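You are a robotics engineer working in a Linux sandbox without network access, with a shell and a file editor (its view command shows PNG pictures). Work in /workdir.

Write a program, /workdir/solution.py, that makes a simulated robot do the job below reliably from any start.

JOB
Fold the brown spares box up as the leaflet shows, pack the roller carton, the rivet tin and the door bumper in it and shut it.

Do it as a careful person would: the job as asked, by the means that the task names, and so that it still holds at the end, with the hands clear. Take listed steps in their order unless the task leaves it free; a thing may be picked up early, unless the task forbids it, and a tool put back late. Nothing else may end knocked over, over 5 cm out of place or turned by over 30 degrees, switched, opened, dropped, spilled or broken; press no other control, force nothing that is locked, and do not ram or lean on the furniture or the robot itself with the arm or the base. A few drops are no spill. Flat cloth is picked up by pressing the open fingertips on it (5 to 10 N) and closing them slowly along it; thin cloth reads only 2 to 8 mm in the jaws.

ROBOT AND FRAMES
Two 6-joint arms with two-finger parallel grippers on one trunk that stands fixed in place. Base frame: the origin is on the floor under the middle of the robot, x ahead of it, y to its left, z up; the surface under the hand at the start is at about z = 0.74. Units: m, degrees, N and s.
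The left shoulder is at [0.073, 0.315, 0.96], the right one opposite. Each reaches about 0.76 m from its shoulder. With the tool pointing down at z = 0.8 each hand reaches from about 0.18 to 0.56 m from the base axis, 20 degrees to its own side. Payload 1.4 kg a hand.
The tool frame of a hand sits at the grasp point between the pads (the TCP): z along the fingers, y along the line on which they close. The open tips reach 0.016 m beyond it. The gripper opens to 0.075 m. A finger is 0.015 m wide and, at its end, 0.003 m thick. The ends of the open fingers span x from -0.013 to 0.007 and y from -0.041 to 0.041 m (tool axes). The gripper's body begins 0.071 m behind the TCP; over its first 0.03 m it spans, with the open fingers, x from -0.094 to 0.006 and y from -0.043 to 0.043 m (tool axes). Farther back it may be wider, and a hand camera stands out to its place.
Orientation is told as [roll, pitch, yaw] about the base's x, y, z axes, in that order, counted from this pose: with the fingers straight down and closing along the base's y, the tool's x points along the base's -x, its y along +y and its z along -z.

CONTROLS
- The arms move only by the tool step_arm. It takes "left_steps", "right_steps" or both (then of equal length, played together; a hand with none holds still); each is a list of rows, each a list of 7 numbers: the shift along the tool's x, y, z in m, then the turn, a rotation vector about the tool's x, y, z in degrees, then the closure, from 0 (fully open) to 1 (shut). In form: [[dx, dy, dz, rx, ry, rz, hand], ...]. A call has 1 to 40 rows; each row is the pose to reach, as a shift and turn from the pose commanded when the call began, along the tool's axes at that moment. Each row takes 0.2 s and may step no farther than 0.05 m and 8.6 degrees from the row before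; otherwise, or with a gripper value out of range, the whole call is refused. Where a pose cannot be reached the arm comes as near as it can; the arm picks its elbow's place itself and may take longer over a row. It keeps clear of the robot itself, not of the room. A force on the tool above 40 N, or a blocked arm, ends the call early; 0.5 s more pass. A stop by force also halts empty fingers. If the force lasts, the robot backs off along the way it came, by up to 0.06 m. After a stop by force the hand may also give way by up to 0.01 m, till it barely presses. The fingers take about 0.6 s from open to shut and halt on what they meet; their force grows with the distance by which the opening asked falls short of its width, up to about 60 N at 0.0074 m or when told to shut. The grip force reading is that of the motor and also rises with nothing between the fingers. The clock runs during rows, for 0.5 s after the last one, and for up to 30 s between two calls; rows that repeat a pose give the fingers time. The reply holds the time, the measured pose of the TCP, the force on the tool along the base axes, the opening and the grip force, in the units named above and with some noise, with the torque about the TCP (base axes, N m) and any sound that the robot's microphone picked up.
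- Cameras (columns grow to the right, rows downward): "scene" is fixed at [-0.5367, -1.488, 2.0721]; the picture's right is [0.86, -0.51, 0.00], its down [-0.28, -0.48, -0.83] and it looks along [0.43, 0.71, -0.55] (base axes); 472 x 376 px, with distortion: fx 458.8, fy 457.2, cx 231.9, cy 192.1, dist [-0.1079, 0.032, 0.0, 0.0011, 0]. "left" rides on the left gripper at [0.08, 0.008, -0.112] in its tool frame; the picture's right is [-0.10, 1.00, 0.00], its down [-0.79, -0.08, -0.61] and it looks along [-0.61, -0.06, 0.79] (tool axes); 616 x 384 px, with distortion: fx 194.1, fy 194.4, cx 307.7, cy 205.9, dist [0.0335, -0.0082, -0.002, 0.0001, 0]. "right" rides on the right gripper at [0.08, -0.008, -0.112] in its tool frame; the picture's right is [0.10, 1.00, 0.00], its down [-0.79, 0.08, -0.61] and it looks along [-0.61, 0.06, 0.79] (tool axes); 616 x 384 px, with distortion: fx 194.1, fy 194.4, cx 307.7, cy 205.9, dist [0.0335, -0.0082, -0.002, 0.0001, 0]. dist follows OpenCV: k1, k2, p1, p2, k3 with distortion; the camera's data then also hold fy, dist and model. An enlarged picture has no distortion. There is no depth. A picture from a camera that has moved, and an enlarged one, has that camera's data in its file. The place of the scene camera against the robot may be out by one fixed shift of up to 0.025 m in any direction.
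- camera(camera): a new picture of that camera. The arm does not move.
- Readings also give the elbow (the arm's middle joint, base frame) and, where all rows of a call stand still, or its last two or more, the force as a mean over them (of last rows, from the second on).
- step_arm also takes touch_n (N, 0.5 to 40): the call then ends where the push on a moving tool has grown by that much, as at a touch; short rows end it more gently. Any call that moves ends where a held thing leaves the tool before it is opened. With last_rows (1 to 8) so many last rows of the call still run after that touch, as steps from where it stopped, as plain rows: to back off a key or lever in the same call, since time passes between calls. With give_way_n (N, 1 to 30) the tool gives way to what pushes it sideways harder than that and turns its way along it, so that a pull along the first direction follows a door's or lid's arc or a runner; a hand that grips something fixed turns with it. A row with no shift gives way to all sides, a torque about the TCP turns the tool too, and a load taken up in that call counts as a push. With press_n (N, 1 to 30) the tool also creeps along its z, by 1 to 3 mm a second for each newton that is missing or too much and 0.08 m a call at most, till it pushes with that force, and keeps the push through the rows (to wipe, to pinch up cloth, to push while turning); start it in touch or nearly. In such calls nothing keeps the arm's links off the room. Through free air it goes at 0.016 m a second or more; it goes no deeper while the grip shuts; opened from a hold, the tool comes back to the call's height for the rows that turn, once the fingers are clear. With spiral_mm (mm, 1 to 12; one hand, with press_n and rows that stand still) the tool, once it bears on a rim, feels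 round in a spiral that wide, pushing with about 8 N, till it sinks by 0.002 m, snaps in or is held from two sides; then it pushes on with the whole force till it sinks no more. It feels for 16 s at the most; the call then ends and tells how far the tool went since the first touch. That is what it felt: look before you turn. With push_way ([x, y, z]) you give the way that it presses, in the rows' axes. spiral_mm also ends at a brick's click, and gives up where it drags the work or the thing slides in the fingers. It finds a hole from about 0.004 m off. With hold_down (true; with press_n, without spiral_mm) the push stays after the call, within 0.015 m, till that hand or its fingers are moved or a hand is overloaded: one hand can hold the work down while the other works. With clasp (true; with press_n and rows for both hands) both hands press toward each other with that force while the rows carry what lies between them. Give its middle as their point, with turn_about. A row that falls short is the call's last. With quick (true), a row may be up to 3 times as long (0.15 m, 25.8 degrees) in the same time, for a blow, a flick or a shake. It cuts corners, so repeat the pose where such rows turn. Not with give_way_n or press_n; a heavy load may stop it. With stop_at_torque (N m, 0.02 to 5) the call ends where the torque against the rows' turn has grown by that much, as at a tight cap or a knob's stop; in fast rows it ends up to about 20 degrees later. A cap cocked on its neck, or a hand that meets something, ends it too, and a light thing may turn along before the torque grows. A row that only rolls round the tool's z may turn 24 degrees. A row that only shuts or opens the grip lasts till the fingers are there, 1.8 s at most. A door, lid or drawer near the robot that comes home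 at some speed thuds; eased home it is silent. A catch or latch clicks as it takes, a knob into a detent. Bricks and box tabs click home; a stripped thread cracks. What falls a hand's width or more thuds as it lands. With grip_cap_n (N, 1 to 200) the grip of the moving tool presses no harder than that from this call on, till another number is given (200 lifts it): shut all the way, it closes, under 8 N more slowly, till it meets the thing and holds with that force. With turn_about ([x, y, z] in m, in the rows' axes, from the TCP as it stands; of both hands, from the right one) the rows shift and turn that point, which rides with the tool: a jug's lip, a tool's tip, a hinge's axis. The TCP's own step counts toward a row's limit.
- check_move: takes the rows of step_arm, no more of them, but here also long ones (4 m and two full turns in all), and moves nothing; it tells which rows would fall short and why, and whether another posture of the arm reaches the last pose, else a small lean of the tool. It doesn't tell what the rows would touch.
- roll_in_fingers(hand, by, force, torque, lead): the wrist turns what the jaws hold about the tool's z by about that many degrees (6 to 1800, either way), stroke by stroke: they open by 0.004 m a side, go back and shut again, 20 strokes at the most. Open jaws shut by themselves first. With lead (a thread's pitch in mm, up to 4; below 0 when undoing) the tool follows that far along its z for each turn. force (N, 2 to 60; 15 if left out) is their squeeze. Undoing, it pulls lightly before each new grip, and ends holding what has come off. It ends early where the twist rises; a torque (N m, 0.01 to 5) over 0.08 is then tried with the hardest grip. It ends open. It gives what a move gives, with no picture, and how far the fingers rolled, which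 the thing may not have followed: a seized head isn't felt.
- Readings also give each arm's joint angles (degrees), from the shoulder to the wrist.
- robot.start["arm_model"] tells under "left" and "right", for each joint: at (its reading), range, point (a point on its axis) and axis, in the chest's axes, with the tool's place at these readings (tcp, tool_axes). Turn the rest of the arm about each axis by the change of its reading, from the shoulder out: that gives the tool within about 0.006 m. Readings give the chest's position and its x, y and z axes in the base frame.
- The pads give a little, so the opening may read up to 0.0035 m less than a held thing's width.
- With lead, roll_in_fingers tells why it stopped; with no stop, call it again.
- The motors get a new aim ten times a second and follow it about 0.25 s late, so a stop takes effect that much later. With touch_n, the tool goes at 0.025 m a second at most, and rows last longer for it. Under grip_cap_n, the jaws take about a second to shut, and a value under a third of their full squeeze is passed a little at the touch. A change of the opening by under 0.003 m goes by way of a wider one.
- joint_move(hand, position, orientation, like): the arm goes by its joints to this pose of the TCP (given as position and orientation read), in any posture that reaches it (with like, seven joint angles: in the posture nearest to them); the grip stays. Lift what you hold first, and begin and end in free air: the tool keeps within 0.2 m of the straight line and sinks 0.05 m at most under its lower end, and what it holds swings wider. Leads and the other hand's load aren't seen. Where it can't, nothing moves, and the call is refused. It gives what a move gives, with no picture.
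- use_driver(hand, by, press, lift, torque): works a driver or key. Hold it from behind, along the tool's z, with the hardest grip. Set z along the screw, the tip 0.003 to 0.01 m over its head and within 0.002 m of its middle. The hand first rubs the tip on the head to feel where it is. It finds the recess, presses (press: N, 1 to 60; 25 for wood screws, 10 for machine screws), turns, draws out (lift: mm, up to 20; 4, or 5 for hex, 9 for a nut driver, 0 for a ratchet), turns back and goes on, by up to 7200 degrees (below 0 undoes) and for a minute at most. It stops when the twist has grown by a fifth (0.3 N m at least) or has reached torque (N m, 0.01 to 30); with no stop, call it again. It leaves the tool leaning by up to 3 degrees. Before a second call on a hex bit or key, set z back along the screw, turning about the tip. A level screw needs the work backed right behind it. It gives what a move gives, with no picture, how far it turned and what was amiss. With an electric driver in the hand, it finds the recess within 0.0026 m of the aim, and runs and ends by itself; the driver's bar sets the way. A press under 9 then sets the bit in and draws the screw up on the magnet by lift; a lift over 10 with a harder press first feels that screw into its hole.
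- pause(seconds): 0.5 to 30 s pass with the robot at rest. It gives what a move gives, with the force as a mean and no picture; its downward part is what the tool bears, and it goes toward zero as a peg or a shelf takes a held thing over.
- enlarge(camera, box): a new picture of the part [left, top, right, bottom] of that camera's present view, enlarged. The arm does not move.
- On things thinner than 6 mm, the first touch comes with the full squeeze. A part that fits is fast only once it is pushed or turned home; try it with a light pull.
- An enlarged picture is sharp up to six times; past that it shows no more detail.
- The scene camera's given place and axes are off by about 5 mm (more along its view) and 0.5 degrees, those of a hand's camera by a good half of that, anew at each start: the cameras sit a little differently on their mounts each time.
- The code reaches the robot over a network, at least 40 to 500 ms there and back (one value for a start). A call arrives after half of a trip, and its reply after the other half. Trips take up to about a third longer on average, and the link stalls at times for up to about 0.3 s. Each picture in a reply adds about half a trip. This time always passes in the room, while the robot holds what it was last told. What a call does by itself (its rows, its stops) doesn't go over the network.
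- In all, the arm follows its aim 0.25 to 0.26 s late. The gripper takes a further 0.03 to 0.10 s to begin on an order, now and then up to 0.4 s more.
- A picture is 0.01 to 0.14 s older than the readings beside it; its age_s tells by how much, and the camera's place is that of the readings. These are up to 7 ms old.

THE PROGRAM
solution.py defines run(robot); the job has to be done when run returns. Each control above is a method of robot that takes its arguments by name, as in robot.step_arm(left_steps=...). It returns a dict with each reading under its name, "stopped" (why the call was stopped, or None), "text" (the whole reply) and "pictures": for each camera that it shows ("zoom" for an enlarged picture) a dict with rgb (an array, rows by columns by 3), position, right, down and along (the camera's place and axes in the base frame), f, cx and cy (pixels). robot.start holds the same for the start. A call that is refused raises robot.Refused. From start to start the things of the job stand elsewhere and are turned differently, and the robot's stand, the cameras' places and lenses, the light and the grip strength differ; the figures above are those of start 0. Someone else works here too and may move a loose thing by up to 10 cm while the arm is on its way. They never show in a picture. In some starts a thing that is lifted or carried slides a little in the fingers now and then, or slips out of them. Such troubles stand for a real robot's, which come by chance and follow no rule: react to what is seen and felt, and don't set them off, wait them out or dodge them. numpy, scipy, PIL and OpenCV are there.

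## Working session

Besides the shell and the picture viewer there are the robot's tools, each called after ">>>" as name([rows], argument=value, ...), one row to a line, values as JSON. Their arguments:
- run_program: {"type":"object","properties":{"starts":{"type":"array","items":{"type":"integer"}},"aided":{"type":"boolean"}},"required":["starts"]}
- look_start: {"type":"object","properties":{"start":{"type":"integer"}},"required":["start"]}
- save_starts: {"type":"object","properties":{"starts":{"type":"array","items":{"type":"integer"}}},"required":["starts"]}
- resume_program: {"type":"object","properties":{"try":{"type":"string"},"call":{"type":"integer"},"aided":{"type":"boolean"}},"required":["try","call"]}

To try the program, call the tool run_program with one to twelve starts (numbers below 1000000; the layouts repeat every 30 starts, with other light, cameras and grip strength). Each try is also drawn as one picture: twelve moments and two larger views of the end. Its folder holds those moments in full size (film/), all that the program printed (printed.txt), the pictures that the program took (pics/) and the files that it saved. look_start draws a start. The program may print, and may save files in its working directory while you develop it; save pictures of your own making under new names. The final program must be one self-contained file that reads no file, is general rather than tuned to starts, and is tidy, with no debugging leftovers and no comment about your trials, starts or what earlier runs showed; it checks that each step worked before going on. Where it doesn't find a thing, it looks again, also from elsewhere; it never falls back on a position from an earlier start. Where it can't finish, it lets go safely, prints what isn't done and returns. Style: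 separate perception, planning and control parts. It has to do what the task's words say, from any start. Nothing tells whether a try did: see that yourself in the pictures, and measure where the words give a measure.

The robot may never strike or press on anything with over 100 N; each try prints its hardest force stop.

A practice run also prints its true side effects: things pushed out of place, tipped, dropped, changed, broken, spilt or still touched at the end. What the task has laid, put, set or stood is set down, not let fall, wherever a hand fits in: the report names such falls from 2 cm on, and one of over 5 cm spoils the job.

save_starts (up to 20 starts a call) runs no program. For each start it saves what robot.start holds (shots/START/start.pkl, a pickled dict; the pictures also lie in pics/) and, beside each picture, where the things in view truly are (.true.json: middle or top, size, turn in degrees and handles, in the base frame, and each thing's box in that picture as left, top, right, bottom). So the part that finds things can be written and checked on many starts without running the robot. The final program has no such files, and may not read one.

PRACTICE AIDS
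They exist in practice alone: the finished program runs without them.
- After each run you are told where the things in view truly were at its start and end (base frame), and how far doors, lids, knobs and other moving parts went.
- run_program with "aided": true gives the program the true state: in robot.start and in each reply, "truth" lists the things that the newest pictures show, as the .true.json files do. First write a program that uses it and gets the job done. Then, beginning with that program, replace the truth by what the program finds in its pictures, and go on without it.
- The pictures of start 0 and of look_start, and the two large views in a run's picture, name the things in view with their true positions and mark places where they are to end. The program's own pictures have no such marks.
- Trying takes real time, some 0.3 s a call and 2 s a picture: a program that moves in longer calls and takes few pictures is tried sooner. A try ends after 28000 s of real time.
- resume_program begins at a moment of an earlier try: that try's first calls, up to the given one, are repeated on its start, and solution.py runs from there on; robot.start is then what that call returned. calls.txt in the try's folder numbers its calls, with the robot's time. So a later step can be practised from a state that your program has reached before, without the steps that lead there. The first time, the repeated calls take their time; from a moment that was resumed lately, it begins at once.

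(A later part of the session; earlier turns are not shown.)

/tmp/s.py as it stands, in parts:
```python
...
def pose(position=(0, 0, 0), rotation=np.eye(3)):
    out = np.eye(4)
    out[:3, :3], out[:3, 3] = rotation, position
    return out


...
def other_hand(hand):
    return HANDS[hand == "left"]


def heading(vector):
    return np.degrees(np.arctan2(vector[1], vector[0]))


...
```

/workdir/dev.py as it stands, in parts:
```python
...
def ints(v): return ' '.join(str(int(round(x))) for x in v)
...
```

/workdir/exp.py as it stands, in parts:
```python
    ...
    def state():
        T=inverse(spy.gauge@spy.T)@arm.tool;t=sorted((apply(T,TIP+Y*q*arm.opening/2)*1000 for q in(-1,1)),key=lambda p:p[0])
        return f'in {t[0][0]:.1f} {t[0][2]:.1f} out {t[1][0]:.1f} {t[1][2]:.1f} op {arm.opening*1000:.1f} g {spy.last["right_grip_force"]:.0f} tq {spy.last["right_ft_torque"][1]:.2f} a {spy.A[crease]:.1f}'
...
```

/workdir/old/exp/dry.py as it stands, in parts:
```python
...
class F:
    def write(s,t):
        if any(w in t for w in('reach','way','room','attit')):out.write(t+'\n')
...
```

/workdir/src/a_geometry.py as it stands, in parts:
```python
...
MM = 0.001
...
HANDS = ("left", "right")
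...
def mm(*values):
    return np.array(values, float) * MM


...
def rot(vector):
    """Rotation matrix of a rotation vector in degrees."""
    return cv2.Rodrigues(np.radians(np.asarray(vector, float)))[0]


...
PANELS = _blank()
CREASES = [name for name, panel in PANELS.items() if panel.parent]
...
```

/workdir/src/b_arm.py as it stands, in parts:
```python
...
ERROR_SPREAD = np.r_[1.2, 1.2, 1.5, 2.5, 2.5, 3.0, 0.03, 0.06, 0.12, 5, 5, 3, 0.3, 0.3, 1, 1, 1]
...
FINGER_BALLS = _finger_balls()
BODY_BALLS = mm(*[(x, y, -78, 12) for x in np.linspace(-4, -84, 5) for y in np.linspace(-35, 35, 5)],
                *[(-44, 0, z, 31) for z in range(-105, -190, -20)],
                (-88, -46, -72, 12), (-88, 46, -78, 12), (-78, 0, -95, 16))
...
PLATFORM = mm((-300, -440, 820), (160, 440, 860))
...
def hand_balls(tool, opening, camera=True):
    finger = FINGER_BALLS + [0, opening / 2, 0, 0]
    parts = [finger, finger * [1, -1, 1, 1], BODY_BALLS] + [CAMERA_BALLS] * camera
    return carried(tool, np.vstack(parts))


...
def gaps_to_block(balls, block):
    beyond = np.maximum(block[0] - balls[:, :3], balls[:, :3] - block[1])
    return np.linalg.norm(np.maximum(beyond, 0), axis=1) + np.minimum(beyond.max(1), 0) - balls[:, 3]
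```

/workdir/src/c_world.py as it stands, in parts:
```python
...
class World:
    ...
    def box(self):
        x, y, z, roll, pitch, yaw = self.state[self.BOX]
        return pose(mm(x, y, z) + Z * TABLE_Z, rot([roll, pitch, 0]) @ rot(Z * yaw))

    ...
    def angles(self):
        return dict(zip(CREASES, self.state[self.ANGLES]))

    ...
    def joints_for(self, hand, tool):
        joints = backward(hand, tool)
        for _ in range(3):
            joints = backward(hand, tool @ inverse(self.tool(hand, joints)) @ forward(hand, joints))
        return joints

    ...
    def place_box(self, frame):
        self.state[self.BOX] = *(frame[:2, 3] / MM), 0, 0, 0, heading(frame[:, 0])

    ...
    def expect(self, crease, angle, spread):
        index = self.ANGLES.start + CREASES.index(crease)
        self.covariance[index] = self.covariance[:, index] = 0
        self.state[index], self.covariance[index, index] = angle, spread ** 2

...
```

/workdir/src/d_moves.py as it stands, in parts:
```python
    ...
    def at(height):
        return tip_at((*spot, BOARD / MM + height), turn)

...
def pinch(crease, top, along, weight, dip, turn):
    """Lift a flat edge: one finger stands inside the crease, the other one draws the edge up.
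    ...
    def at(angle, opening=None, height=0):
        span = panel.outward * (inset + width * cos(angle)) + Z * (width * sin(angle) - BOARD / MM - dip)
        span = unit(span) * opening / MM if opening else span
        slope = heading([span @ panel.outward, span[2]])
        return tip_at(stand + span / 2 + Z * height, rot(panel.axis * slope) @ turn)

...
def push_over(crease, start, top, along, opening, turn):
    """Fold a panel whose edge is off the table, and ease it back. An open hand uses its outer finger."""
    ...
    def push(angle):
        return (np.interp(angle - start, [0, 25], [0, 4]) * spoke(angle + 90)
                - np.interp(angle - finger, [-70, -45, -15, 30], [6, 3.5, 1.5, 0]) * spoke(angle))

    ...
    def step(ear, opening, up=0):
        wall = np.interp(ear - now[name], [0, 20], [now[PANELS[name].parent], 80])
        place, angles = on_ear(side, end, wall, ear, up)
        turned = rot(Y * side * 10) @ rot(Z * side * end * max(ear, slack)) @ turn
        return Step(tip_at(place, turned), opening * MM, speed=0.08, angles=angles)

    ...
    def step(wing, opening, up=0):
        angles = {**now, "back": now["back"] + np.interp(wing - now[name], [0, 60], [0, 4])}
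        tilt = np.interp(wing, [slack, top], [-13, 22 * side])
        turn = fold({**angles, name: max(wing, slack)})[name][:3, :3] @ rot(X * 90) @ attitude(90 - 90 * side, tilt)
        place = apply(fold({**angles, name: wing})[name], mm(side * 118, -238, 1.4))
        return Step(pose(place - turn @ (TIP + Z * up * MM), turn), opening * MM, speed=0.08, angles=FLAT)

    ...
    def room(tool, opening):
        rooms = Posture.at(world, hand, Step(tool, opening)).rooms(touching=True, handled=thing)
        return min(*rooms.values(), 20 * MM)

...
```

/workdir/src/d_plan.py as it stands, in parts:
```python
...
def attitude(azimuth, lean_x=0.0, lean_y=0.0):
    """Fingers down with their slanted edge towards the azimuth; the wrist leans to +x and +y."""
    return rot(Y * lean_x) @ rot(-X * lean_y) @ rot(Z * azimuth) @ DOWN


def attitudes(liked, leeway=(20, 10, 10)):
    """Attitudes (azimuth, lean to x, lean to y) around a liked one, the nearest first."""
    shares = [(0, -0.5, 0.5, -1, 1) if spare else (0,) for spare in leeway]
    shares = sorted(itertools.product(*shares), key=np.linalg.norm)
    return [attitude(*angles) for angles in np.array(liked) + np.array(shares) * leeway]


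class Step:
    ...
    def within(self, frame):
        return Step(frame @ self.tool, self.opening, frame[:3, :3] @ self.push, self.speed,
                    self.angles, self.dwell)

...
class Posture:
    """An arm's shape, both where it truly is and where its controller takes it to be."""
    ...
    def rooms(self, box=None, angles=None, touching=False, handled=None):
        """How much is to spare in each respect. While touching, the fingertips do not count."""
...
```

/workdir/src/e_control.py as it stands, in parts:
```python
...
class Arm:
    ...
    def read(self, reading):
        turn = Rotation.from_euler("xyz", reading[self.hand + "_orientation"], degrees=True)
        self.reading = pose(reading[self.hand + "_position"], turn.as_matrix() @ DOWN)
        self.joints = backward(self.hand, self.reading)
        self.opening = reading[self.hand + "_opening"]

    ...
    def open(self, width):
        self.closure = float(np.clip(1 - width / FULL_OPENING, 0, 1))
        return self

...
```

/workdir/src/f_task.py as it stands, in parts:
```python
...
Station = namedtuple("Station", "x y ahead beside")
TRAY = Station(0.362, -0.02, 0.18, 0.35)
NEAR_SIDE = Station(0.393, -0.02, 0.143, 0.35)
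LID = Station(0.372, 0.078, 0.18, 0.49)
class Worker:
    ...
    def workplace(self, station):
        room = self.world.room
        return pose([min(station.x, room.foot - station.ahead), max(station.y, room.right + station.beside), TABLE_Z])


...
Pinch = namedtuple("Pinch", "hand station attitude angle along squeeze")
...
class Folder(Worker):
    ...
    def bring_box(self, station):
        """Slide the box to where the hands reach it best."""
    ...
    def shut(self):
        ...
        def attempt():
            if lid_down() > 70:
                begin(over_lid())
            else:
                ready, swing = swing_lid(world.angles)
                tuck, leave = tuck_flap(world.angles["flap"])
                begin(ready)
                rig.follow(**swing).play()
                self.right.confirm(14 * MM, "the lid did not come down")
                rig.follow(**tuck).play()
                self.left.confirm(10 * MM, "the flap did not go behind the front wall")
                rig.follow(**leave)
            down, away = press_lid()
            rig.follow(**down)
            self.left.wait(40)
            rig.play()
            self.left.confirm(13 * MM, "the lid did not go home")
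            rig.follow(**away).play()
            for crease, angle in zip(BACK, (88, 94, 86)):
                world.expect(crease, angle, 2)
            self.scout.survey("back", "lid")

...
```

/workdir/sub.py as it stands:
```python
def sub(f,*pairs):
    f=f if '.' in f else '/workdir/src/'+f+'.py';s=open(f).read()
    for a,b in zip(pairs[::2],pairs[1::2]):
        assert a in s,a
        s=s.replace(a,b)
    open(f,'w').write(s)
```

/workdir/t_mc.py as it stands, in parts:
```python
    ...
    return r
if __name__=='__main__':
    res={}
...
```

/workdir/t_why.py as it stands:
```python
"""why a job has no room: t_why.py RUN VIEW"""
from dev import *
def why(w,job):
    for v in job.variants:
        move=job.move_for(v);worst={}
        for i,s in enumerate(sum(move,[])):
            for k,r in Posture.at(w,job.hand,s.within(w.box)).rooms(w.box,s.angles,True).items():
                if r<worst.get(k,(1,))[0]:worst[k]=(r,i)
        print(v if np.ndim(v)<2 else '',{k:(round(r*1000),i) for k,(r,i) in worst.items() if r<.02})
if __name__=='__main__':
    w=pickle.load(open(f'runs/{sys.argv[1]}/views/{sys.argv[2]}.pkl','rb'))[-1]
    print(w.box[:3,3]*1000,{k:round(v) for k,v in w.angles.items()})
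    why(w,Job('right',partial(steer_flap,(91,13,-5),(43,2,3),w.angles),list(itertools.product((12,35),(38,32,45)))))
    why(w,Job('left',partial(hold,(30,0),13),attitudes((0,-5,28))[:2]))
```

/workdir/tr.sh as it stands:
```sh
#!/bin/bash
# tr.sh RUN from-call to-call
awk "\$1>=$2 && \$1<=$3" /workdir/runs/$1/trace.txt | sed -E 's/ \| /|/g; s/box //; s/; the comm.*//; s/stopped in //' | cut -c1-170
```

```bash
cd /workdir && for r in runs/08[12]_*; do echo -n "$r: "; grep -h "lag" $r/log.txt | sed 's/the //g; s/did not.*wall//; s/did not come down//; s/did not go home/home/; s/finger slipped on wall/wall/' | tr '\n' ';' | cut -c1-200; echo; done; for r in runs/082_*; do echo -n "$r: "; grep -c "^# " $r/log.txt | tr '\n' ' '; grep "^# " $r/log.txt | sed 's/ [0-9]* t[0-9]*$//' | sort | uniq -c | awk '$1>1' | grep -v "sliding\|moving" | tr -s ' ' | tr '\n' ';'; echo; done
```

```text
runs/081_start106:   lag finger s 2 0 2;  lag lid did  4 4 5;  lag flap did 2 2 0;  lag lid did  1 -2 4;

runs/081_start108:   lag finger s 1 3 1;  lag lid did  4 2 4;  lag flap did 1 2 1;  lag lid did  3 -2 4;

runs/081_start118:   lag finger s 0 2 1;  lag lid did  4 3 3;  lag flap did 1 3 -1;  lag lid did  -1 -2 3;

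runs/081_start119: 
runs/081_start120:   lag finger s 1 3 0;  lag lid did  4 1 3;  lag flap did 2 1 1;  lag lid did  5 -2 4;

runs/081_start121:   lag finger s 2 2 1;  lag lid did  3 2 4;  lag flap did 2 1 0;  lag lid did  2 -2 3;

runs/081_start70: 
runs/081_start78: 
runs/081_start80: 
runs/081_start89: 
runs/082_start122:   lag finger s 1 0 -1;  lag lid did  5 2 5;  lag flap did 1 0 -1;  lag lid did  4 -4 5;

runs/082_start123:   lag finger s 0 3 1;  lag lid did  3 0 4;  lag flap did 2 1 0;  lag lid did  3 -2 4;

runs/082_start124:   lag finger s 1 2 0;  lag lid did  3 0 3;  lag flap did 2 1 0;  lag lid did  3 -2 5;

runs/082_start125:   lag finger s 2 1 1;  lag lid did  4 1 5;  lag flap did 2 1 2;  lag lid did  3 -2 4;

runs/082_start126:   lag finger s 1 2 0;  lag lid did  3 1 3;  lag flap did 1 2 1;  lag lid did  2 -1 4;

runs/082_start127:   lag finger s 1 2 -1;  lag lid did  4 2 6;  lag flap did 4 9 -4;  lag lid did  3 2 6;  lag flap did 1 2 1;  lag lid did  1 -2 4;

runs/082_start128:   lag finger s 0 2 0;  lag lid did  4 2 5;  lag flap did 2 1 1;  lag lid did  4 -1 5;

runs/082_start129:   lag finger s 1 1 1;  lag lid did  4 1 4;  lag flap did 3 2 -1;  lag lid did  4 -3 5;

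runs/082_start130:   lag finger s 1 3 1;  lag lid did  2 1 4;  lag flap did 4 0 1;  lag lid did  4 -3 4;

runs/082_start149: 
runs/082_start150:   lag finger s 1 3 -1;  lag lid did  4 2 4;  lag flap did 2 1 0;  lag lid did  4 -2 4;

runs/082_start151:   lag finger s 1 1 0;  lag lid did  4 3 5;  lag flap did 2 1 2;  lag lid did  2 -1 4;

runs/082_start122: 28 
runs/082_start123: 27 
runs/082_start124: 27 
runs/082_start125: 28 
runs/082_start126: 28 
runs/082_start127: 29  2 # shutting the lid;
runs/082_start128: 28 
runs/082_start129: 27 
runs/082_start130: 28 
runs/082_start149: 18  2 # folding the side-; 2 # lifting the edge of the side+; 7 # lifting the edge of the side-;
runs/082_start150: 30  2 # lifting the edge of the side+; 2 # lifting the edge of the side-;
runs/082_start151: 27 
```

```bash
cd /workdir && for r in runs/081_start1{06,08,18,20,21} runs/082_start1{22,23,24,25,26,27,28,29,30,50,51}; do n=$(grep -m1 "^# shutting" $r/log.txt | awk '{print $(NF-1)}'); echo "${r#runs/}"; ./tc.sh ${r#runs/} $((n+2)) $((n+13)) 4 5 6 | grep "|r " | head -3| cut -c1-110; done; cat tc.sh; sed -n '/^322/,/^324/p' runs/082_start127/texts.txt | cut -c1-600 | head
```

```text
081_start106
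331 l 2 104 50 ln 45|r 1 -173 59 ln -65|379 78 -0| 39 0 60
332 l 3 77 40 ln 44|r 2 -171 60 ln -65|379 91 0| 40 0 60
333 l 3 78 40 ln 44|r 1 -141 72 op 6 ln -58|379 85 0| 52 1 60
081_start108
340 l 3 111 52 ln 49|r 2 -68 57 op 54 ln -45|373 100 0| 90 53 62
341 l 3 110 139 ln 45|r 2 -68 57 op 54 ln -45|373 100 0| 90 53 62
342 l 2 59 58 ln 45|r 0 -58 53 op 49 ln -31|373 99 0| 87 80 102
081_start118
344 l 2 115 53 ln 49|r 2 -65 58 op 54 ln -45|342 79 -0| 90 52 62
345 l 2 114 139 ln 45|r 2 -65 58 op 54 ln -45|342 79 -0| 90 52 62
346 l 2 61 60 ln 46|r 0 -56 54 op 49 ln -31|342 79 0| 89 74 107
081_start120
379 l 0 117 88 ln 48|r 2 -67 58 op 54 ln -45|371 76 0| 90 53 60
380 l 1 111 139 ln 45|r 2 -67 58 op 54 ln -45|371 76 0| 90 53 60
381 l -1 61 58 ln 45|r -1 -56 53 op 49 ln -32|371 75 0| 88 78 105
081_start121
354 l 2 111 51 ln 49|r 5 -68 57 op 54 ln -45|371 77 -1| 90 53 62
355 l 2 112 140 ln 45|r 4 -68 57 op 54 ln -45|371 77 -0| 90 53 62
356 l 3 64 59 ln 45|r 3 -56 53 op 50 ln -31|370 74 0| 88 80 100
082_start122
317 l 3 77 43 ln 45|r 0 -67 56 op 54 ln -44|379 69 1| 90 54 61
318 l 3 112 139 ln 45|r 0 -67 56 op 54 ln -44|379 69 1| 90 54 61
319 l 2 62 60 ln 45|r -1 -58 51 op 49 ln -31|378 69 1| 88 80 99
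082_start123
320 l 0 78 41 ln 44|r 2 -64 58 op 54 ln -45|375 73 0| 90 55 61
321 l 1 114 139 ln 45|r 2 -64 58 op 54 ln -45|375 73 0| 90 56 61
322 l -1 62 59 ln 45|r -1 -55 53 op 50 ln -31|375 74 1| 89 77 107
082_start124
321 l 1 77 42 ln 45|r 0 -69 64 op 50 ln -42|376 71 0| 90 45 62
322 l 1 112 138 ln 45|r 1 -65 58 op 54 ln -45|376 71 0| 90 54 62
323 l 0 61 59 ln 45|r -1 -57 52 op 49 ln -31|376 71 0| 87 81 101
082_start125
328 l 2 77 43 ln 45|r 2 -65 56 op 54 ln -45|375 75 1| 90 56 61
329 l 2 111 139 ln 45|r 2 -65 56 op 54 ln -45|375 75 1| 90 57 61
330 l 1 62 57 ln 45|r 0 -57 52 op 49 ln -31|374 75 1| 88 79 103
082_start126
321 l 1 77 41 ln 45|r -1 -65 59 op 55 ln -45|375 72 -0| 90 54 61
322 l 0 111 137 ln 45|r 0 -66 59 op 55 ln -45|375 72 -0| 90 54 61
323 l 0 61 58 ln 45|r -2 -58 52 op 49 ln -31|375 71 0| 87 80 102
082_start127
322 l 1 114 55 ln 50|r 1 -75 56 op 54 ln -45|372 89 1| 90 44 62
323 l 1 104 139 ln 45|r 1 -75 56 op 54 ln -45|372 89 1| 90 44 62
324 l -4 20 63 ln 46|r 2 -85 56 op 49 ln -32|373 115 -1| 90 36 63
082_start128
324 l 0 77 43 ln 45|r 1 -66 57 op 54 ln -45|374 63 -1| 90 56 62
325 l 1 113 139 ln 45|r 1 -66 56 op 54 ln -45|374 63 -1| 90 56 62
326 l 0 60 58 ln 45|r -1 -55 53 op 50 ln -32|374 65 -1| 90 76 106
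082_start129
320 l 2 124 55 ln 50|r 1 -64 57 op 54 ln -45|380 77 1| 90 55 61
321 l 3 114 141 ln 45|r 1 -64 57 op 54 ln -45|380 77 1| 90 55 61
322 l 0 62 60 ln 45|r -1 -56 53 op 49 ln -31|380 77 1| 89 76 104
082_start130
322 l -1 78 43 ln 45|r 2 -65 58 op 54 ln -45|353 69 -0| 90 56 62
323 l 1 113 139 ln 45|r 3 -65 58 op 54 ln -45|353 69 0| 90 57 62
324 l -1 62 58 ln 45|r 0 -57 53 op 49 ln -31|352 69 0| 88 80 103
082_start150
344 l 2 113 53 ln 49|r 2 -67 58 op 54 ln -45|372 78 1| 90 52 61
345 l 3 111 141 ln 45|r 2 -67 58 op 54 ln -45|372 78 1| 90 52 61
346 l 0 61 59 ln 45|r 0 -57 53 op 49 ln -31|372 78 1| 87 80 102
082_start151
318 l 1 78 43 ln 45|r 1 -67 57 op 54 ln -44|372 78 1| 90 55 62
319 l 2 112 140 ln 45|r 2 -67 56 op 54 ln -45|373 78 1| 90 55 62
320 l 1 62 57 ln 45|r 2 -57 54 op 50 ln -31|372 79 1| 88 80 102
#!/bin/bash
# tc.sh RUN a b COLS...: compact trace with chosen crease columns (1 front 2 top 3 inner 4 back 5 lid 6 flap 7 side+ 8 fe+ 9 be+ 10 wing+ 11 side- 12 fe- 13 be- 14 wing-)
r=$1;a=$2;b=$3;shift 3
./tr.sh $r $a $b | sed -E 's/ err [^|]*\|/|/; s/ op 0//g' | awk -F'|' -v C="$*" '{n=split($NF,a," "); m=split(C,c," "); r=""; for(i=1;i<=m;i++)r=r" "a[c[i]]; for(i=15;i<=n&&i<24;i++)r=r" "a[i]; $NF=r; print}' OFS='|'
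```

```bash
cd /workdir && grep -n "robot's body" runs/082_start149/texts.txt | cut -c1-900 | head -8; cat > t_plat.py <<'E'
from t_mc import *
w=pickle.load(open('runs/082_start149/s4.pkl','rb'))[0]
print(ints(w.box[:3,3]*1000),heading(w.box[:,0]),w.room.foot,w.room.span,w.room.right,w.room.left,{k:round(v) for k,v in w.angles.items()})
print(np.round(w.errors['left'],1) if hasattr(w,'errors') else dir(w))
for att in[(-91,0,8),(-91,0,10),(-91,0,6),(-91,0,2),(-91,0,14),(-88,0,8),(-95,0,8)]:
  for along in(30,0,-30):
   for wt in(20,17):
    mv=pinch('side-',31,along,wt,0,attitude(*att));res={}
    for i,s in enumerate(sum(mv,[])):
        p=Posture.at(w,'left',s.within(w.box))
        for k,r in p.rooms(w.box,s.angles,True).items():
            if r<res.get(k,(1,))[0]:res[k]=(r,i)
    print(att,along,wt,' '.join(f'{k}{r*1000:+.0f}@{i}' for k,(r,i) in res.items() if r<.05))
E
python t_plat.py
```

```text
1806:left hand out of reach, approached as far as the arm can: row 10 (row 10: the arm would meet the robot's body; short by 0.003 m and 1.0 degrees)
2015:left hand out of reach, approached as far as the arm can: row 10 (row 10: the arm would meet the robot's body; short by 0.01 m and 2.0 degrees)
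2224:left hand out of reach, approached as far as the arm can: row 10 (row 10: the arm would meet the robot's body; short by 0.018 m and 3.0 degrees)
2433:left hand out of reach, approached as far as the arm can: row 10 (row 10: the arm would meet the robot's body; short by 0.01 m and 2.0 degrees)
2642:left hand out of reach, approached as far as the arm can: row 10 (row 10: the arm would meet the robot's body; short by 0.009 m and 2.0 degrees)
2851:left hand out of reach, approached as far as the arm can: row 10 (row 10: the arm would meet the robot's body; short by 0.008 m and 1.0 degrees)
3144:left hand out of reach, approached as far as the arm can: row 10 (row 10: the arm would meet the robot's body; short by 0.007 m and 1.0 degrees)
348 -19 740 -1.0158810104771347 0.525 [-0.3  0.2] -0.545 0.4049999999999999 {'front': 0, 'top': 0, 'inner': 10, 'back': 0, 'lid': 0, 'flap': 0, 'side+': 79, 'front ear+': 0, 'back ear+': 0, 'wing+': 0, 'side-': 0, 'front ear-': 0, 'back ear-': 0, 'wing-': 0}
['ANGLES', 'BOX', 'ERRORS', 'SLACK', 'SLACK_SPREAD', '__class__', '__delattr__', '__dict__', '__dir__', '__doc__', '__eq__', '__firstlineno__', '__format__', '__ge__', '__getattribute__', '__getstate__', '__gt__', '__hash__', '__init__', '__init_subclass__', '__le__', '__lt__', '__module__', '__ne__', '__new__', '__reduce__', '__reduce_ex__', '__repr__', '__setattr__', '__sizeof__', '__static_attributes__', '__str__', '__subclasshook__', '__weakref__', '_camera_twists', '_slopes', 'angles', 'arms_in', 'box', 'camera', 'canvas', 'cast', 'chosen', 'covariance', 'expect', 'forget_all', 'forget_slack', 'ground', 'joints_for', 'lagged', 'last', 'loosen_box', 'mount', 'observe', 'others', 'place_box', 'room', 'seen_from', 'state', 'things', 'tool']
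(-91, 0, 8) 30 20 platform-22@4 table+44@14 box+46@8
(-91, 0, 8) 30 17 platform-22@4 table+44@14 box+46@8
(-91, 0, 8) 0 20 platform-24@4 table+44@14 box+46@8
(-91, 0, 8) 0 17 platform-24@4 table+44@14 box+46@8
(-91, 0, 8) -30 20 platform-27@4 table+44@14 box+46@8
(-91, 0, 8) -30 17 platform-27@4 table+44@14 box+46@8
(-91, 0, 10) 30 20 platform-22@4 table+44@14 box+46@8
(-91, 0, 10) 30 17 platform-22@4 table+44@14 box+46@8
(-91, 0, 10) 0 20 platform-24@4 table+44@14 box+46@8
(-91, 0, 10) 0 17 platform-24@4 table+44@14 box+46@8
(-91, 0, 10) -30 20 platform-27@4 table+44@14 box+46@8
(-91, 0, 10) -30 17 platform-27@4 table+44@14 box+46@8
(-91, 0, 6) 30 20 platform-22@4 table+44@14 box+46@8
(-91, 0, 6) 30 17 platform-22@4 table+44@14 box+46@8
(-91, 0, 6) 0 20 platform-24@4 table+44@14 box+46@8
(-91, 0, 6) 0 17 platform-24@4 table+44@14 box+46@8
(-91, 0, 6) -30 20 platform-27@4 table+44@14 box+46@8
(-91, 0, 6) -30 17 platform-27@4 table+44@14 box+46@8
(-91, 0, 2) 30 20 platform-22@4 table+44@14 box+46@8
(-91, 0, 2) 30 17 platform-22@4 table+44@14 box+46@8
(-91, 0, 2) 0 20 platform-25@4 table+44@14 box+46@8
(-91, 0, 2) 0 17 platform-25@4 table+44@14 box+46@8
(-91, 0, 2) -30 20 platform-26@4 table+44@14 box+46@8
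(-91, 0, 2) -30 17 platform-26@4 table+44@14 box+46@8
(-91, 0, 14) 30 20 platform-22@5 table+44@14 box+45@8
(-91, 0, 14) 30 17 platform-24@5 table+44@14 box+45@8
(-91, 0, 14) 0 20 platform-24@4 table+44@14 box+45@8
(-91, 0, 14) 0 17 platform-24@4 table+44@14 box+45@8
(-91, 0, 14) -30 20 platform-27@4 table+44@14 box+45@8
(-91, 0, 14) -30 17 platform-27@4 table+44@14 box+45@8
(-88, 0, 8) 30 20 platform-18@4 table+44@14 box+46@8
(-88, 0, 8) 30 17 platform-19@5 table+44@14 box+46@8
(-88, 0, 8) 0 20 platform-20@4 table+44@14 box+46@8
(-88, 0, 8) 0 17 platform-20@4 table+44@14 box+46@8
(-88, 0, 8) -30 20 platform-23@4 table+44@14 box+46@8
(-88, 0, 8) -30 17 platform-23@4 table+44@14 box+46@8
(-95, 0, 8) 30 20 platform-27@4 table+45@14 box+46@8
(-95, 0, 8) 30 17 platform-27@4 table+45@14 box+46@8
(-95, 0, 8) 0 20 platform-30@4 table+45@14 box+46@8
(-95, 0, 8) 0 17 platform-30@4 table+45@14 box+46@8
(-95, 0, 8) -30 20 platform-32@4 table+45@14 box+46@8
(-95, 0, 8) -30 17 platform-32@4 table+45@14 box+46@8
```

```bash
cd /workdir && sed -n 1795,1822p runs/082_start149/texts.txt | cut -c1-250; cat > t_plat.py <<'E'
from t_mc import *
w=pickle.load(open('runs/082_start149/s4.pkl','rb'))[0]
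w.place_box(pose(mm(381,-19,740),rot(Z*1)))
print(np.round(w.state[w.ERRORS['left']],1))
def gaps(att,along,wt):
    mv=pinch('side-',31,along,wt,0,attitude(*att));s=mv[1][4].within(w.box);out=[]
    for f in np.linspace(0,1,6):
        p=Posture(w,'left',w.joints_for('left',s.tool),s.opening,s.push*f)
        g=gaps_to_block(p.told_hand,PLATFORM);out.append((round(g.min()*1000),int(g.argmin())))
    res={}
    for i,s in enumerate(sum(mv,[])):
        p=Posture.at(w,'left',s.within(w.box))
        for k,r in p.rooms(w.box,s.angles,True).items():
            if r<res.get(k,(1,))[0]:res[k]=(r,i)
    return out,' '.join(f'{k}{r*1000:+.0f}@{i}' for k,(r,i) in res.items() if r<.05)
for att in[(-91,0,8),(-91,0,0),(-91,0,14),(-88,0,8),(-91,2,8),(-91,4,8)]:
  for along in(30,55):
    print(att,along,*gaps(att,along,20))
print(len(FINGER_BALLS)*2,BODY_BALLS*1000)
E
python t_plat.py | head -16
```

```text
chest axes: [[1.0, 0.0, 0.0], [0.0, 1.0, 0.0], [0.0, 0.0, 1.0]]
--- 134 step_arm None
clock: 286.4
left_position: [0.2503, -0.0225, 0.7652]
left_orientation: [3.5, -13.7, -94.4]
left_wrist_force: [1.3, -1.4, 15.2]
left_ft_torque: [0.39, 0.59, 0.04]
left_opening: 0.0747
left_grip_force: 0.1
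left_joint angles: [61.1, 34.0, 0.0, 112.1, 20.5, 85.5, -32.3]
left_elbow: [0.1409, 0.153, 1.179]
left hand out of reach, approached as far as the arm can: row 10 (row 10: the arm would meet the robot's body; short by 0.003 m and 1.0 degrees)
right_position: [0.3298, -0.3006, 0.9806]
right_orientation: [0.0, -0.4, 20.1]
right_wrist_force: [0.0, 0.7, -2.1]
right_ft_torque: [0.06, -0.02, 0.03]
right_opening: 0.0747
right_grip_force: 0.1
right_joint angles: [2.6, 8.2, 0.0, 95.6, 75.9, 89.9, -17.5]
right_elbow: [0.118, -0.2969, 1.2211]
left joints allow a turn about the tool's z of: [0.0, -40.0]
chest position: [-0.0, -0.0002, 0.96]
chest axes: [[1.0, 0.0, 0.0001], [0.0, 1.0, 0.0001], [-0.0001, -0.0001, 1.0]]
--- 135 joint_move None
clock: 287.2
left_position: [0.2529, -0.0233, 0.7682]
left_orientation: [4.1, -13.8, -94.3]
left_wrist_force: [-1.2, 3.6, 1.4]
[ 2.1 -0.3 -0.3  7.   2.  -1.   0.   0.1  0.4  8.2 -3.3 -9.2  0.7 -0.8 -0.8 -0.8  0.4]
(-91, 0, 8) 30 [(22, 91), (17, 91), (13, 91), (9, 91), (9, 122), (7, 122)] platform+1@5 table+44@14 box+46@8
(-91, 0, 8) 55 [(23, 91), (18, 91), (13, 91), (9, 91), (8, 91), (6, 122)] platform-0@5 table+44@14 box+46@8
(-91, 0, 0) 30 [(22, 91), (18, 91), (16, 91), (16, 91), (15, 122), (17, 122)] platform+11@5 table+44@14 box+46@8
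(-91, 0, 0) 55 [(23, 91), (19, 91), (16, 91), (16, 91), (15, 122), (15, 122)] platform+9@5 table+44@14 box+46@8
(-91, 0, 14) 30 [(22, 91), (17, 91), (11, 91), (6, 91), (4, 91), (2, 122)] platform-4@5 table+44@14 box+45@8
(-91, 0, 14) 55 [(24, 91), (18, 91), (12, 91), (6, 91), (2, 91), (1, 122)] platform-5@5 table+44@14 box+45@8
(-88, 0, 8) 30 [(26, 91), (22, 91), (17, 91), (13, 91), (13, 91), (12, 122)] platform+6@5 table+44@14 box+46@8
(-88, 0, 8) 55 [(27, 91), (23, 91), (18, 91), (13, 91), (11, 91), (10, 122)] platform+4@5 table+44@14 box+46@8
(-91, 2, 8) 30 [(25, 91), (21, 91), (16, 91), (12, 91), (12, 91), (11, 122)] platform+5@5 table+42@14 box+46@8
(-91, 2, 8) 55 [(27, 91), (22, 91), (17, 91), (13, 91), (11, 91), (10, 122)] platform+4@5 table+42@14 box+46@8
(-91, 4, 8) 30 [(29, 91), (24, 91), (20, 91), (16, 91), (15, 91), (16, 122)] platform+10@5 table+40@14 box+47@8
(-91, 4, 8) 55 [(30, 91), (26, 91), (21, 91), (17, 91), (14, 91), (14, 91)] platform+8@5 table+40@14 box+47@8
92 [[  -4.   -35.   -78.    12. ]
 [  -4.   -17.5  -78.    12. ]
 [  -4.     0.   -78.    12. ]
```

```bash
cd /workdir && sed -n 60,172p src/a_geometry.py | grep -n "wing\|side" | head -12; python - <<'E'
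import json,glob,pickle,sys
sys.path.insert(0,'src')
from f_task import *
import dev
T={}
for f in glob.glob('shots/*/pics/*scene.true.json')+glob.glob('shots/*/*scene.true.json'):
    n=int(f.split('/')[1]);d=json.load(open(f));d=d if isinstance(d,list) else d.get('things',d)
    for t in d:
        if 'leaf' in str(t.get('name','')):T[n%30]=t
print(T[29]);print(len(T))
for f in sorted(glob.glob('runs/08[12]_*/s3.pkl')+glob.glob('runs/079_*/s3.pkl')):
    w=pickle.load(open(f,'rb'))[0];n=int(f.split('start')[1].split('/')[0])
    t=T.get(n%30);k=[k for k in t if k in('middle','top','position')][0]
    print(n,round(w.room.foot*1000),np.round(w.room.span*1000),t[k],end=' | ')
E
```

```text
57:    side = [(91.5, -73), (144, -73), (144, 73), (91.5, 73)]
59:    wing = [(87, 136), (95, 137.5), (106, 144), (116, 157), (124, 170), (132, 186),
72:        panels["side" + tag] = Panel("floor", (s * 91.5, 0), s * X, mirrored(side, s))
73:        panels["front ear" + tag] = Panel("side" + tag, (s * 118.5, 73), Y, mirrored(ear, s))
74:        panels["back ear" + tag] = Panel("side" + tag, (s * 118.5, -73), -Y, mirrored(ear, s, -1))
75:        panels["wing" + tag] = Panel("lid", (s * 87, -201.5), s * X, mirrored(wing, s, -1))
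92:def inside_outline(outline, points):
107:        hit = (share > 0) & inside_outline(panel.outline, start + ways * share[:, None])
  File "<stdin>", line 10, in <module>
KeyError: 29
```

```bash
cd /workdir && sed -n 116,122p src/a_geometry.py; ls shots | tr '\n' ' '; ls shots/0 shots/0/pics; python - <<'E'
import json,glob,pickle,sys
sys.path.insert(0,'src')
from f_task import *
import dev
for f in sorted(glob.glob('runs/08[12]_*/s3.pkl')+glob.glob('runs/079_*/s3.pkl')):
    w=pickle.load(open(f,'rb'))[0];n=int(f.split('start')[1].split('/')[0])
    print(n%30,round(w.room.near*1000),round(w.room.foot*1000),end=' | ')
E
```

```text
    side = [(91.5, -73), (144, -73), (144, 73), (91.5, 73)]
    ear = [(94.6, 73), (142.4, 73), (142.4, 113.5), (132.5, 133), (94.6, 133)]
    wing = [(87, 136), (95, 137.5), (106, 144), (116, 157), (124, 170), (132, 186),
            (132, 249.5), (87, 267.5)]
    inner = [(88.3, 136.3), (85.5, 186), (68, 186), (67, 189), (35, 189), (34, 186)]
    panels = {
        "floor": Panel(None, (0, 0), Y, both([(91.5, -76.5), (91.5, 76.5)])),
0 1 10 11 12 13 14 15 16 17 18 19 2 20 21 22 23 24 25 26 27 28 29 3 4 5 6 7 8 9 shots/0:
pics
start.pkl

shots/0/pics:
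000_left.json
000_left.png
000_left.true.json
000_right.json
000_right.png
000_right.true.json
000_scene.json
000_scene.png
000_scene.true.json
2 275 615 | 4 275 635 | 5 275 635 | 6 225 585 | 7 275 635 | 8 280 635 | 10 180 535 | 13 230 580 | 17 245 595 | 18 280 640 | 20 275 630 | 29 175 525 | 16 220 580 | 18 280 640 | 28 170 520 | 29 175 525 | 0 275 645 | 1 285 635 | 2 275 615 | 3 230 580 | 4 275 635 | 5 275 630 | 6 225 585 | 7 275 635 | 8 280 635 | 9 270 625 | 10 185 535 | 29 175 525 | 0 275 645 | 1 280 635 | 
```

View /workdir/runs/082_start149/film.png

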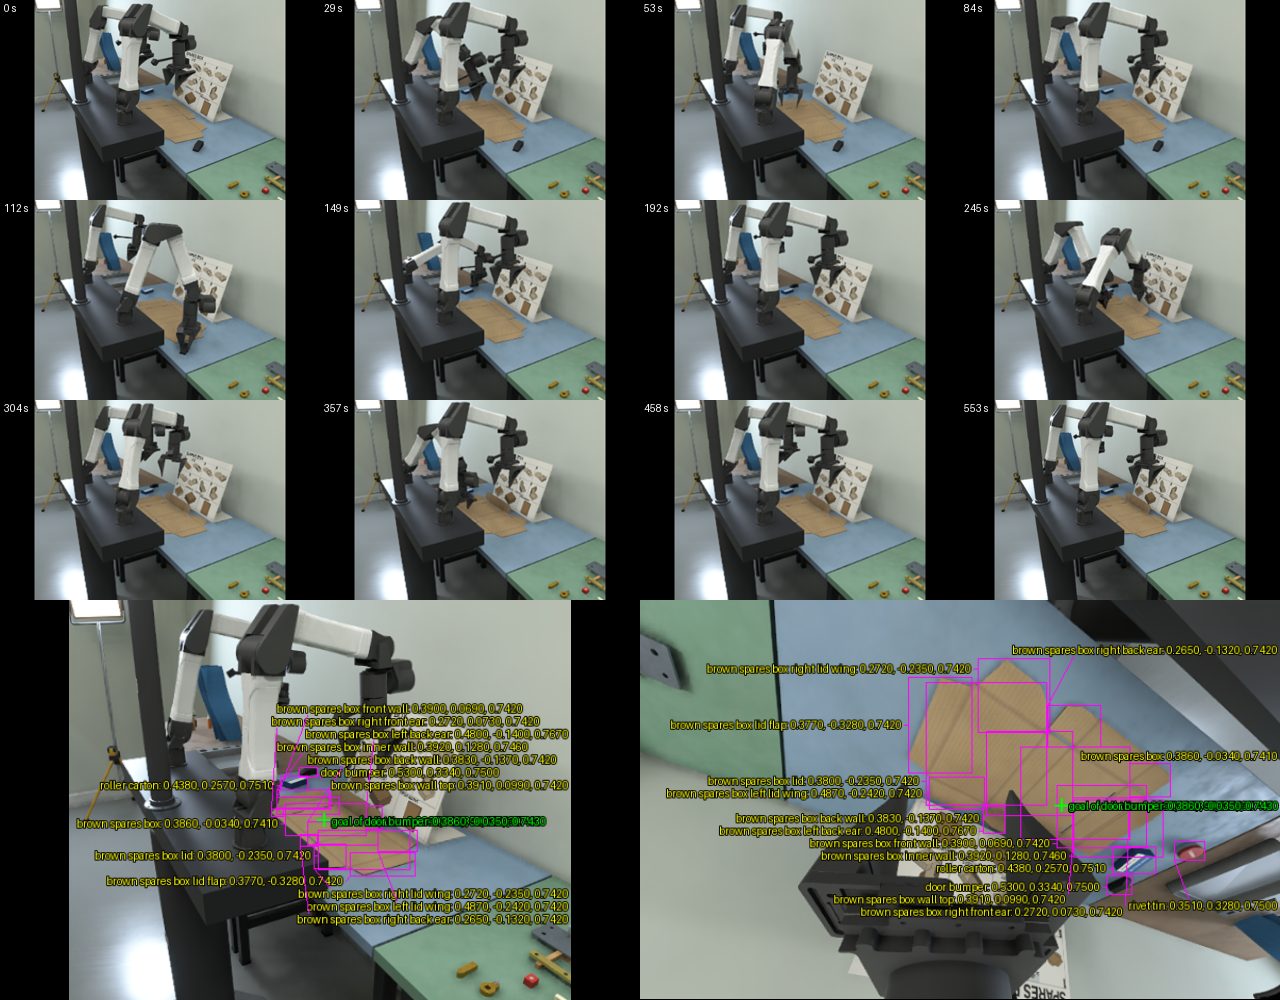

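```bash
cd /workdir && cat > t_plat.py <<'E'
from t_mc import *
import os,re
def gap(w,hand,mv):
    best=1;res={}
    for i,s in enumerate(sum(mv,[])):
        s=s.within(w.box);j=w.joints_for(hand,s.tool)
        for f in((.5,1) if s.push.any() else (1,)):
            p=Posture(w,hand,j,s.opening,s.push*f);best=min(best,gaps_to_block(p.told_hand,PLATFORM).min())
        for k,r in p.rooms(w.box,s.angles,True).items():
            if k!='platform':res[k]=min(r,res.get(k,1))
    k=min(res,key=res.get)
    return f'{best*1000:3.0f} {k[:2]}{res[k]*1000:+3.0f}'
if __name__=='__main__':
  for f in sorted(glob.glob('runs/07[3569]_*/s3.pkl')+glob.glob('runs/08*/s3.pkl')):
    w=pickle.load(open(f,'rb'))[0];w.things=[];n=int(f.split('start')[1].split('/')[0])
    for k in CREASES:w.expect(k,0,1)
    w.expect('side+',80,1);w.expect('inner',10,1)
    x=min(.393,w.room.foot-.143);w.place_box(pose([x,-.02,.74]))
    a=gap(w,'left',pinch('side-',31,30,20,0,attitude(-91,0,8)))
    if int(a.split()[0])>33:continue
    b=gap(w,'right',pinch('side-',31,-30,20,0,attitude(91,0,-8)))
    c=gap(w,'left',push_over('side-',10,140,15,.06,attitude(-87,-6,30)))
    t=f.replace('s3.pkl','texts.txt');k=open(t).read().count("robot's body") if os.path.exists(t) else '?'
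    print(f[5:-7],round(x*1000),'L',a,'R',b,'push',c,'refusals',k,flush=True)
E
python t_plat.py
```

```text
073_start4 393 L  29 ta+44 R  45 ta+44 push  34 bo+33 refusals 0
073_start8 393 L  26 ta+44 R  47 ta+44 push  31 bo+33 refusals 0
075_start20 393 L  33 ta+44 R  41 ta+44 push  33 bo+33 refusals 0
075_start21 393 L  32 ta+44 R  40 ta+44 push  36 bo+33 refusals 0
075_start29 382 L   8 ta+44 R  40 ta+44 push  17 bo+33 refusals 7
079_start64 393 L  29 ta+44 R  45 ta+44 push  33 bo+33 refusals 0
079_start68 393 L  25 ta+44 R  46 ta+44 push  30 bo+33 refusals 1
079_start89 382 L   8 ta+44 R  41 ta+44 push  16 bo+33 refusals 0
081_start119 382 L   8 ta+44 R  40 ta+44 push  16 bo+33 refusals 0
082_start124 393 L  28 ta+44 R  45 ta+44 push  33 bo+33 refusals 0
082_start128 393 L  26 ta+44 R  47 ta+44 push  31 bo+33 refusals 0
082_start149 382 L   8 ta+44 R  40 ta+44 push  16 bo+33 refusals 7
```

```bash
cd /workdir && cp -r src old/src_082 && python - <<'E'
from sub import sub
sub('f_task','''Pinch = namedtuple("Pinch", "hand station attitude angle along squeeze")
PINCHES = {"inner": Pinch("left", TRAY, (0, -3, 0), angle=44, along=0, squeeze=14),
           "side+": Pinch("right", TRAY, (88, 0, -3), angle=30, along=-58, squeeze=12),
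           "side-": Pinch("left", NEAR_SIDE, (-91, 0, 8), angle=31, along=30, squeeze=12),
           "flap": Pinch("right", LID, (-2, -3, 0), angle=38, along=0, squeeze=14)}

# The same hand then pushes a side wall over, while the other one holds the floor down at a spot.
Push = namedtuple("Push", "attitude along opening holder spot")
PUSHES = {"side+": Push((75, -8, -25), along=5, opening=0, holder=(-90, -18, 8), spot=(-55, 35)),
          "side-": Push((-87, -6, 30), along=15, opening=60 * MM, holder=(10, -3, -18), spot=(30, -55))}
''','''Pinch = namedtuple("Pinch", "station attitude angle along squeeze")
PINCHES = {"inner": {"left": Pinch(TRAY, (0, -3, 0), angle=44, along=0, squeeze=14)},
           "side+": {"right": Pinch(TRAY, (88, 0, -3), angle=30, along=-58, squeeze=12)},
           "side-": {"left": Pinch(NEAR_SIDE, (-91, 0, 8), angle=31, along=30, squeeze=12),
                     "right": Pinch(NEAR_SIDE, (91, 0, -8), angle=31, along=-30, squeeze=12)},
           "flap": {"right": Pinch(LID, (-2, -3, 0), angle=38, along=0, squeeze=14)}}

# The same hand then pushes a side wall over, while the other one holds the floor down at a spot.
Push = namedtuple("Push", "attitude along opening holder spot")
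PUSHES = {"side+": {"right": Push((75, -8, -25), along=5, opening=0, holder=(-90, -18, 8), spot=(-55, 35))},
          "side-": {"left": Push((-87, -6, 30), along=15, opening=60 * MM, holder=(10, -3, -18), spot=(30, -55)),
                    "right": Push((87, -6, -30), along=-15, opening=60 * MM, holder=(-10, -3, 18), spot=(30, 55))}}
''','''    def pinch_up(self, crease):
        way = PINCHES[crease]
        arm, turns = self.rig.arms[way.hand], attitudes(way.attitude, (0, *2 * np.abs(PANELS[crease].axis[:2])))
''','''    def _arm_for(self, crease):
        """Of the arms that can lift an edge, the first one that keeps well off the robot's platform."""
        def room(hand):
            way = PINCHES[crease][hand]
            catch = pinch(crease, way.angle, way.along, 20, 0, attitude(*way.attitude))[1]
            postures = [Posture.at(self.world, hand, step.within(self.workplace(way.station))) for step in catch]
            return min(22 * MM, *(posture.rooms()["platform"] for posture in postures))

        return self.rig.arms[max(PINCHES[crease], key=room)]

    def pinch_up(self, crease):
        arm = self._arm_for(crease)
        way = PINCHES[crease][arm.hand]
        turns = attitudes(way.attitude, (0, *2 * np.abs(PANELS[crease].axis[:2])))
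''','''        way, arm, top = PUSHES[crease], self.rig.arms[PINCHES[crease].hand], 140
        holder = self.rig.arms[other_hand(arm.hand)]
''','''        arm, top = self._arm_for(crease), 140
        way, holder = PUSHES[crease][arm.hand], self.rig.arms[other_hand(arm.hand)]
''','self.bring_box(PINCHES[crease].station)','self.bring_box(PINCHES[crease][arm.hand].station)',
'NEAR_SIDE = Station(0.393, -0.02, 0.143, 0.35)','NEAR_SIDE = Station(0.393, -0.02, 0.14, 0.35)')
E
cat dry.py; cat stub.sh
```

```text
"""kinematic dry run with ideal perception: python dry.py starts..."""
from dev import *
import json,collections
RIGHT=[-463,-515,-660,-460,-560,-560,-510,-560,-660,-560,-460,-660,-615,-560,-565,-460,-612,-660,-560,-610,-560,-560,-505,-660,-512,-660,-612,-562,-665,-555]
SPAN=[238,248,157,178,326,230,247,217,300,322,292,230,228,233,227,202,212,222,227,299,265,225,230,353,222,230,234,263,267,233]
NEAR=[2,2,2,1,2,2,1,2,2,2,0,2,0,1,0,1,1,1,2,0,2,2,2,0,2,2,0,0,0,0]
class Mock:
    class Refused(Exception):pass
    def __init__(s,n):
        s.start=pickle.load(open(f'/workdir/shots/{n}/start.pkl','rb'));s.r=dict(s.start,text='click',stopped=None);s.n=s.rows=s.pics=0;s.what='start';s.worst={};s.count=collections.Counter()
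        s.T={h:Arm(h,None,s.start).reading for h in HANDS};s.op={h:.075 for h in HANDS};s.min=0;s.handled=None
        T={}
        for c in ['scene','right','left']:
            for t in json.load(open(f'/workdir/shots/{n}/pics/000_{c}.true.json'))['things']: T[t['name']]=t
        s.B,_=true_state(list(T.values()));s.things={k:pose([*t['centre'][:2],.74],rot(Z*t['yaw'])) for k,t in T.items() if 'yaw' in t and 'centre' in t}
        if n==18:F=np.diag([1,-1,1,1.]);s.B=pose([s.B[0,3],-s.B[1,3],.74],rot(Z*23));s.things={k:F@t@F for k,t in s.things.items()}
        elif s.B[0,0]<0:s.B=s.B@pose(rotation=rot(Z*180))
    def mark(s,what):s.before=s.what;s.what=what;s.count[what]+=1
    def step_arm(s,**k):
        s.n+=1;base=dict(s.T);hs=[h for h in HANDS if h+'_steps' in k];w=s.rig.world
        for i in range(len(k[hs[0]+'_steps'])):
            s.rows+=1
            for h in hs:
                r=k[h+'_steps'][i];s.T[h]=base[h]@pose(r[:3],rot(r[3:6]));s.op[h]=(1-r[6])*.075
            if i%2:continue
            b={h:told_balls(h,backward(h,s.T[h])) for h in HANDS}
            for key,v in[('arms',gap_between(*b.values()))]+[('plat '+h[0],gaps_to_block(b[h],PLATFORM).min()+.005) for h in hs]+[('joint '+h[0],spare_travel(backward(h,s.T[h]))+.012) for h in hs]:
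                if v<s.worst.get((s.what,key),.015):s.worst[s.what,key]=v;'-w' in sys.argv and print(s.n,i,key,round(v*1000),[ints(apply(inverse(w.box)@s.T[h],TIP)*1000) for h in HANDS])
        for h in hs:
            s.r[h+'_position']=s.T[h][:3,3];s.r[h+'_orientation']=Rotation.from_matrix(s.T[h][:3,:3]@DOWN).as_euler('xyz',degrees=True);s.r[h+'_opening']=max(s.op[h],s.min,.05*s.what.startswith('lifting'))
        return dict(s.r)
    def joint_move(s,**k):return dict(s.r)
    def camera(s,**k):s.pics+=1;return s.start
def dry(n):
    m=Mock(n);w=World(things_to_pack());rig=m.rig=Rig(m,w);rng=np.random.default_rng(n)
    def fit_blank(world,views):
        world.place_box(m.B)
        for h in HANDS:world.state[world.ERRORS[h]]+=rng.normal(0,.8,17)*ERROR_SPREAD
        return True
    def room(world,views):
        r=Room.__new__(Room);r.near=.175+.05*NEAR[n];r.foot=r.near+.36+rng.uniform(-.01,.01);r.far=r.foot+.12;r.right=RIGHT[n]*MM;r.left=r.right+.94;r.span=r.right+SPAN[n]*MM+np.array([0,.44])
        if n==18:r.right,r.left,r.span=-r.left,-r.right,-r.span[::-1]
        return r
    def note(s,views,things):
        for t in things:t.frame=m.things[t.name]
        return []
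    carry_=Packer.__dict__.get('_carry0',Packer._carry);Packer._carry0=carry_
    def carry2(s,hand,thing,move):
        g=inverse(thing.frame)@w.box@move[1][-1].tool;m.things[thing.name]=w.box@move[3][-1].tool@inverse(g);m.min=thing.size[1]
        if '-v' in sys.argv:print('  ',hand,thing.name,ints(thing.frame[:2,3]*1000),'->',ints(m.things[thing.name][:2,3]*1000),'tilt',np.degrees(np.arccos(-g[2,2])).round())
        carry_(s,hand,thing,move);m.min=0
    Packer._carry=carry2;Scout._note_things=note
    f_task.fit_blank=fit_blank;f_task.Room=room;Arm.lag=np.zeros(3);f_task.colour_cast=lambda *a:1;Scout._lid_is_to_the_left=lambda s:False;f_task.fit_box=lambda *a,**k:True;f_task.find_mount=lambda v,t:(t,1);World.observe=lambda *a:1
    slide_=Rig.__dict__.get('slide0',Rig.slide);Rig.slide0=slide_
    def slide2(s,a,b):slide_(s,a,b);w.place_box(pose([*rng.normal(0,.003,2),0])@b);m.what=m.before
    Rig.slide=slide2
    t0=time.time()
    try:
        for name,f in stages(rig)[:int(os.environ.get('N',99))]:
            t=time.time();f()
            if '-v' in sys.argv:print(m.what,'room',round(w.chosen[1]*1000),'cpu',round(time.time()-t),'t',m.rows//5)
        rig.stand_by()
    except Trouble as t:print('  STOPPED',name,t)
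    print(n,'cpu',round(time.time()-t0),'s',m.rows//5,'calls',m.n,'pics',m.pics,{k[-16:]:v for k,v in m.count.items() if v>2},{k[0][-10:]+':'+k[1]:round(v*1000) for k,v in m.worst.items()},flush=True)
if __name__=='__main__':
    for a in sys.argv[1:]:
        if a[0]!='-':dry(int(a))
#!/bin/bash
# stub.sh [args of go]  -> dev stub in solution.py
printf "import sys\nsys.path.insert(0,'/workdir')\nfrom dev import go\ndef run(robot): go(robot,$1)\n" > /workdir/solution.py
```

```bash
cd /workdir && python - <<'E'
s=open('dry.py').read()
s=s.replace("""        for h in HANDS:world.state[world.ERRORS[h]]+=rng.normal(0,.8,17)*ERROR_SPREAD
""","""        for h in HANDS:world.state[world.ERRORS[h]]+=rng.normal(0,.8,17)*ERROR_SPREAD
        if REAL:
            for h in HANDS:world.state[world.ERRORS[h]]=REAL.state[world.ERRORS[h]]
""").replace("""    def fit_blank(world,views):""","""    import glob;REAL=[f for f in sorted(glob.glob('runs/07[359]_*/s3.pkl')+glob.glob('runs/08*/s3.pkl')) if int(f.split('start')[1].split('/')[0])%30==n];REAL='-r' in sys.argv and REAL and pickle.load(open(REAL[-1],'rb'))[0]
    def fit_blank(world,views):""").replace("""    def room(world,views):
""","""    def room(world,views):
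        if REAL:return REAL.room
""").replace("[('plat '+h[0],gaps_to_block(b[h],PLATFORM).min()+.005) for h in hs]","[('plat '+h[0],gaps_to_block(hand_balls(s.T[h],s.op[h],False),PLATFORM).min()-.012) for h in hs]")
open('dry.py','w').write(s)
E
(python dry.py 29 -r & python dry.py 8 -r; wait); ./stub.sh ""
```

```text
8 cpu 42 s 571 calls 220 pics 116 {'sliding the box': 5} {' the side+:plat l': 12}
29 cpu 57 s 551 calls 211 pics 110 {'sliding the box': 4} {' tin aside:plat l': 7, ' the side+:plat l': 1, ' the wing-:plat r': 0}
```

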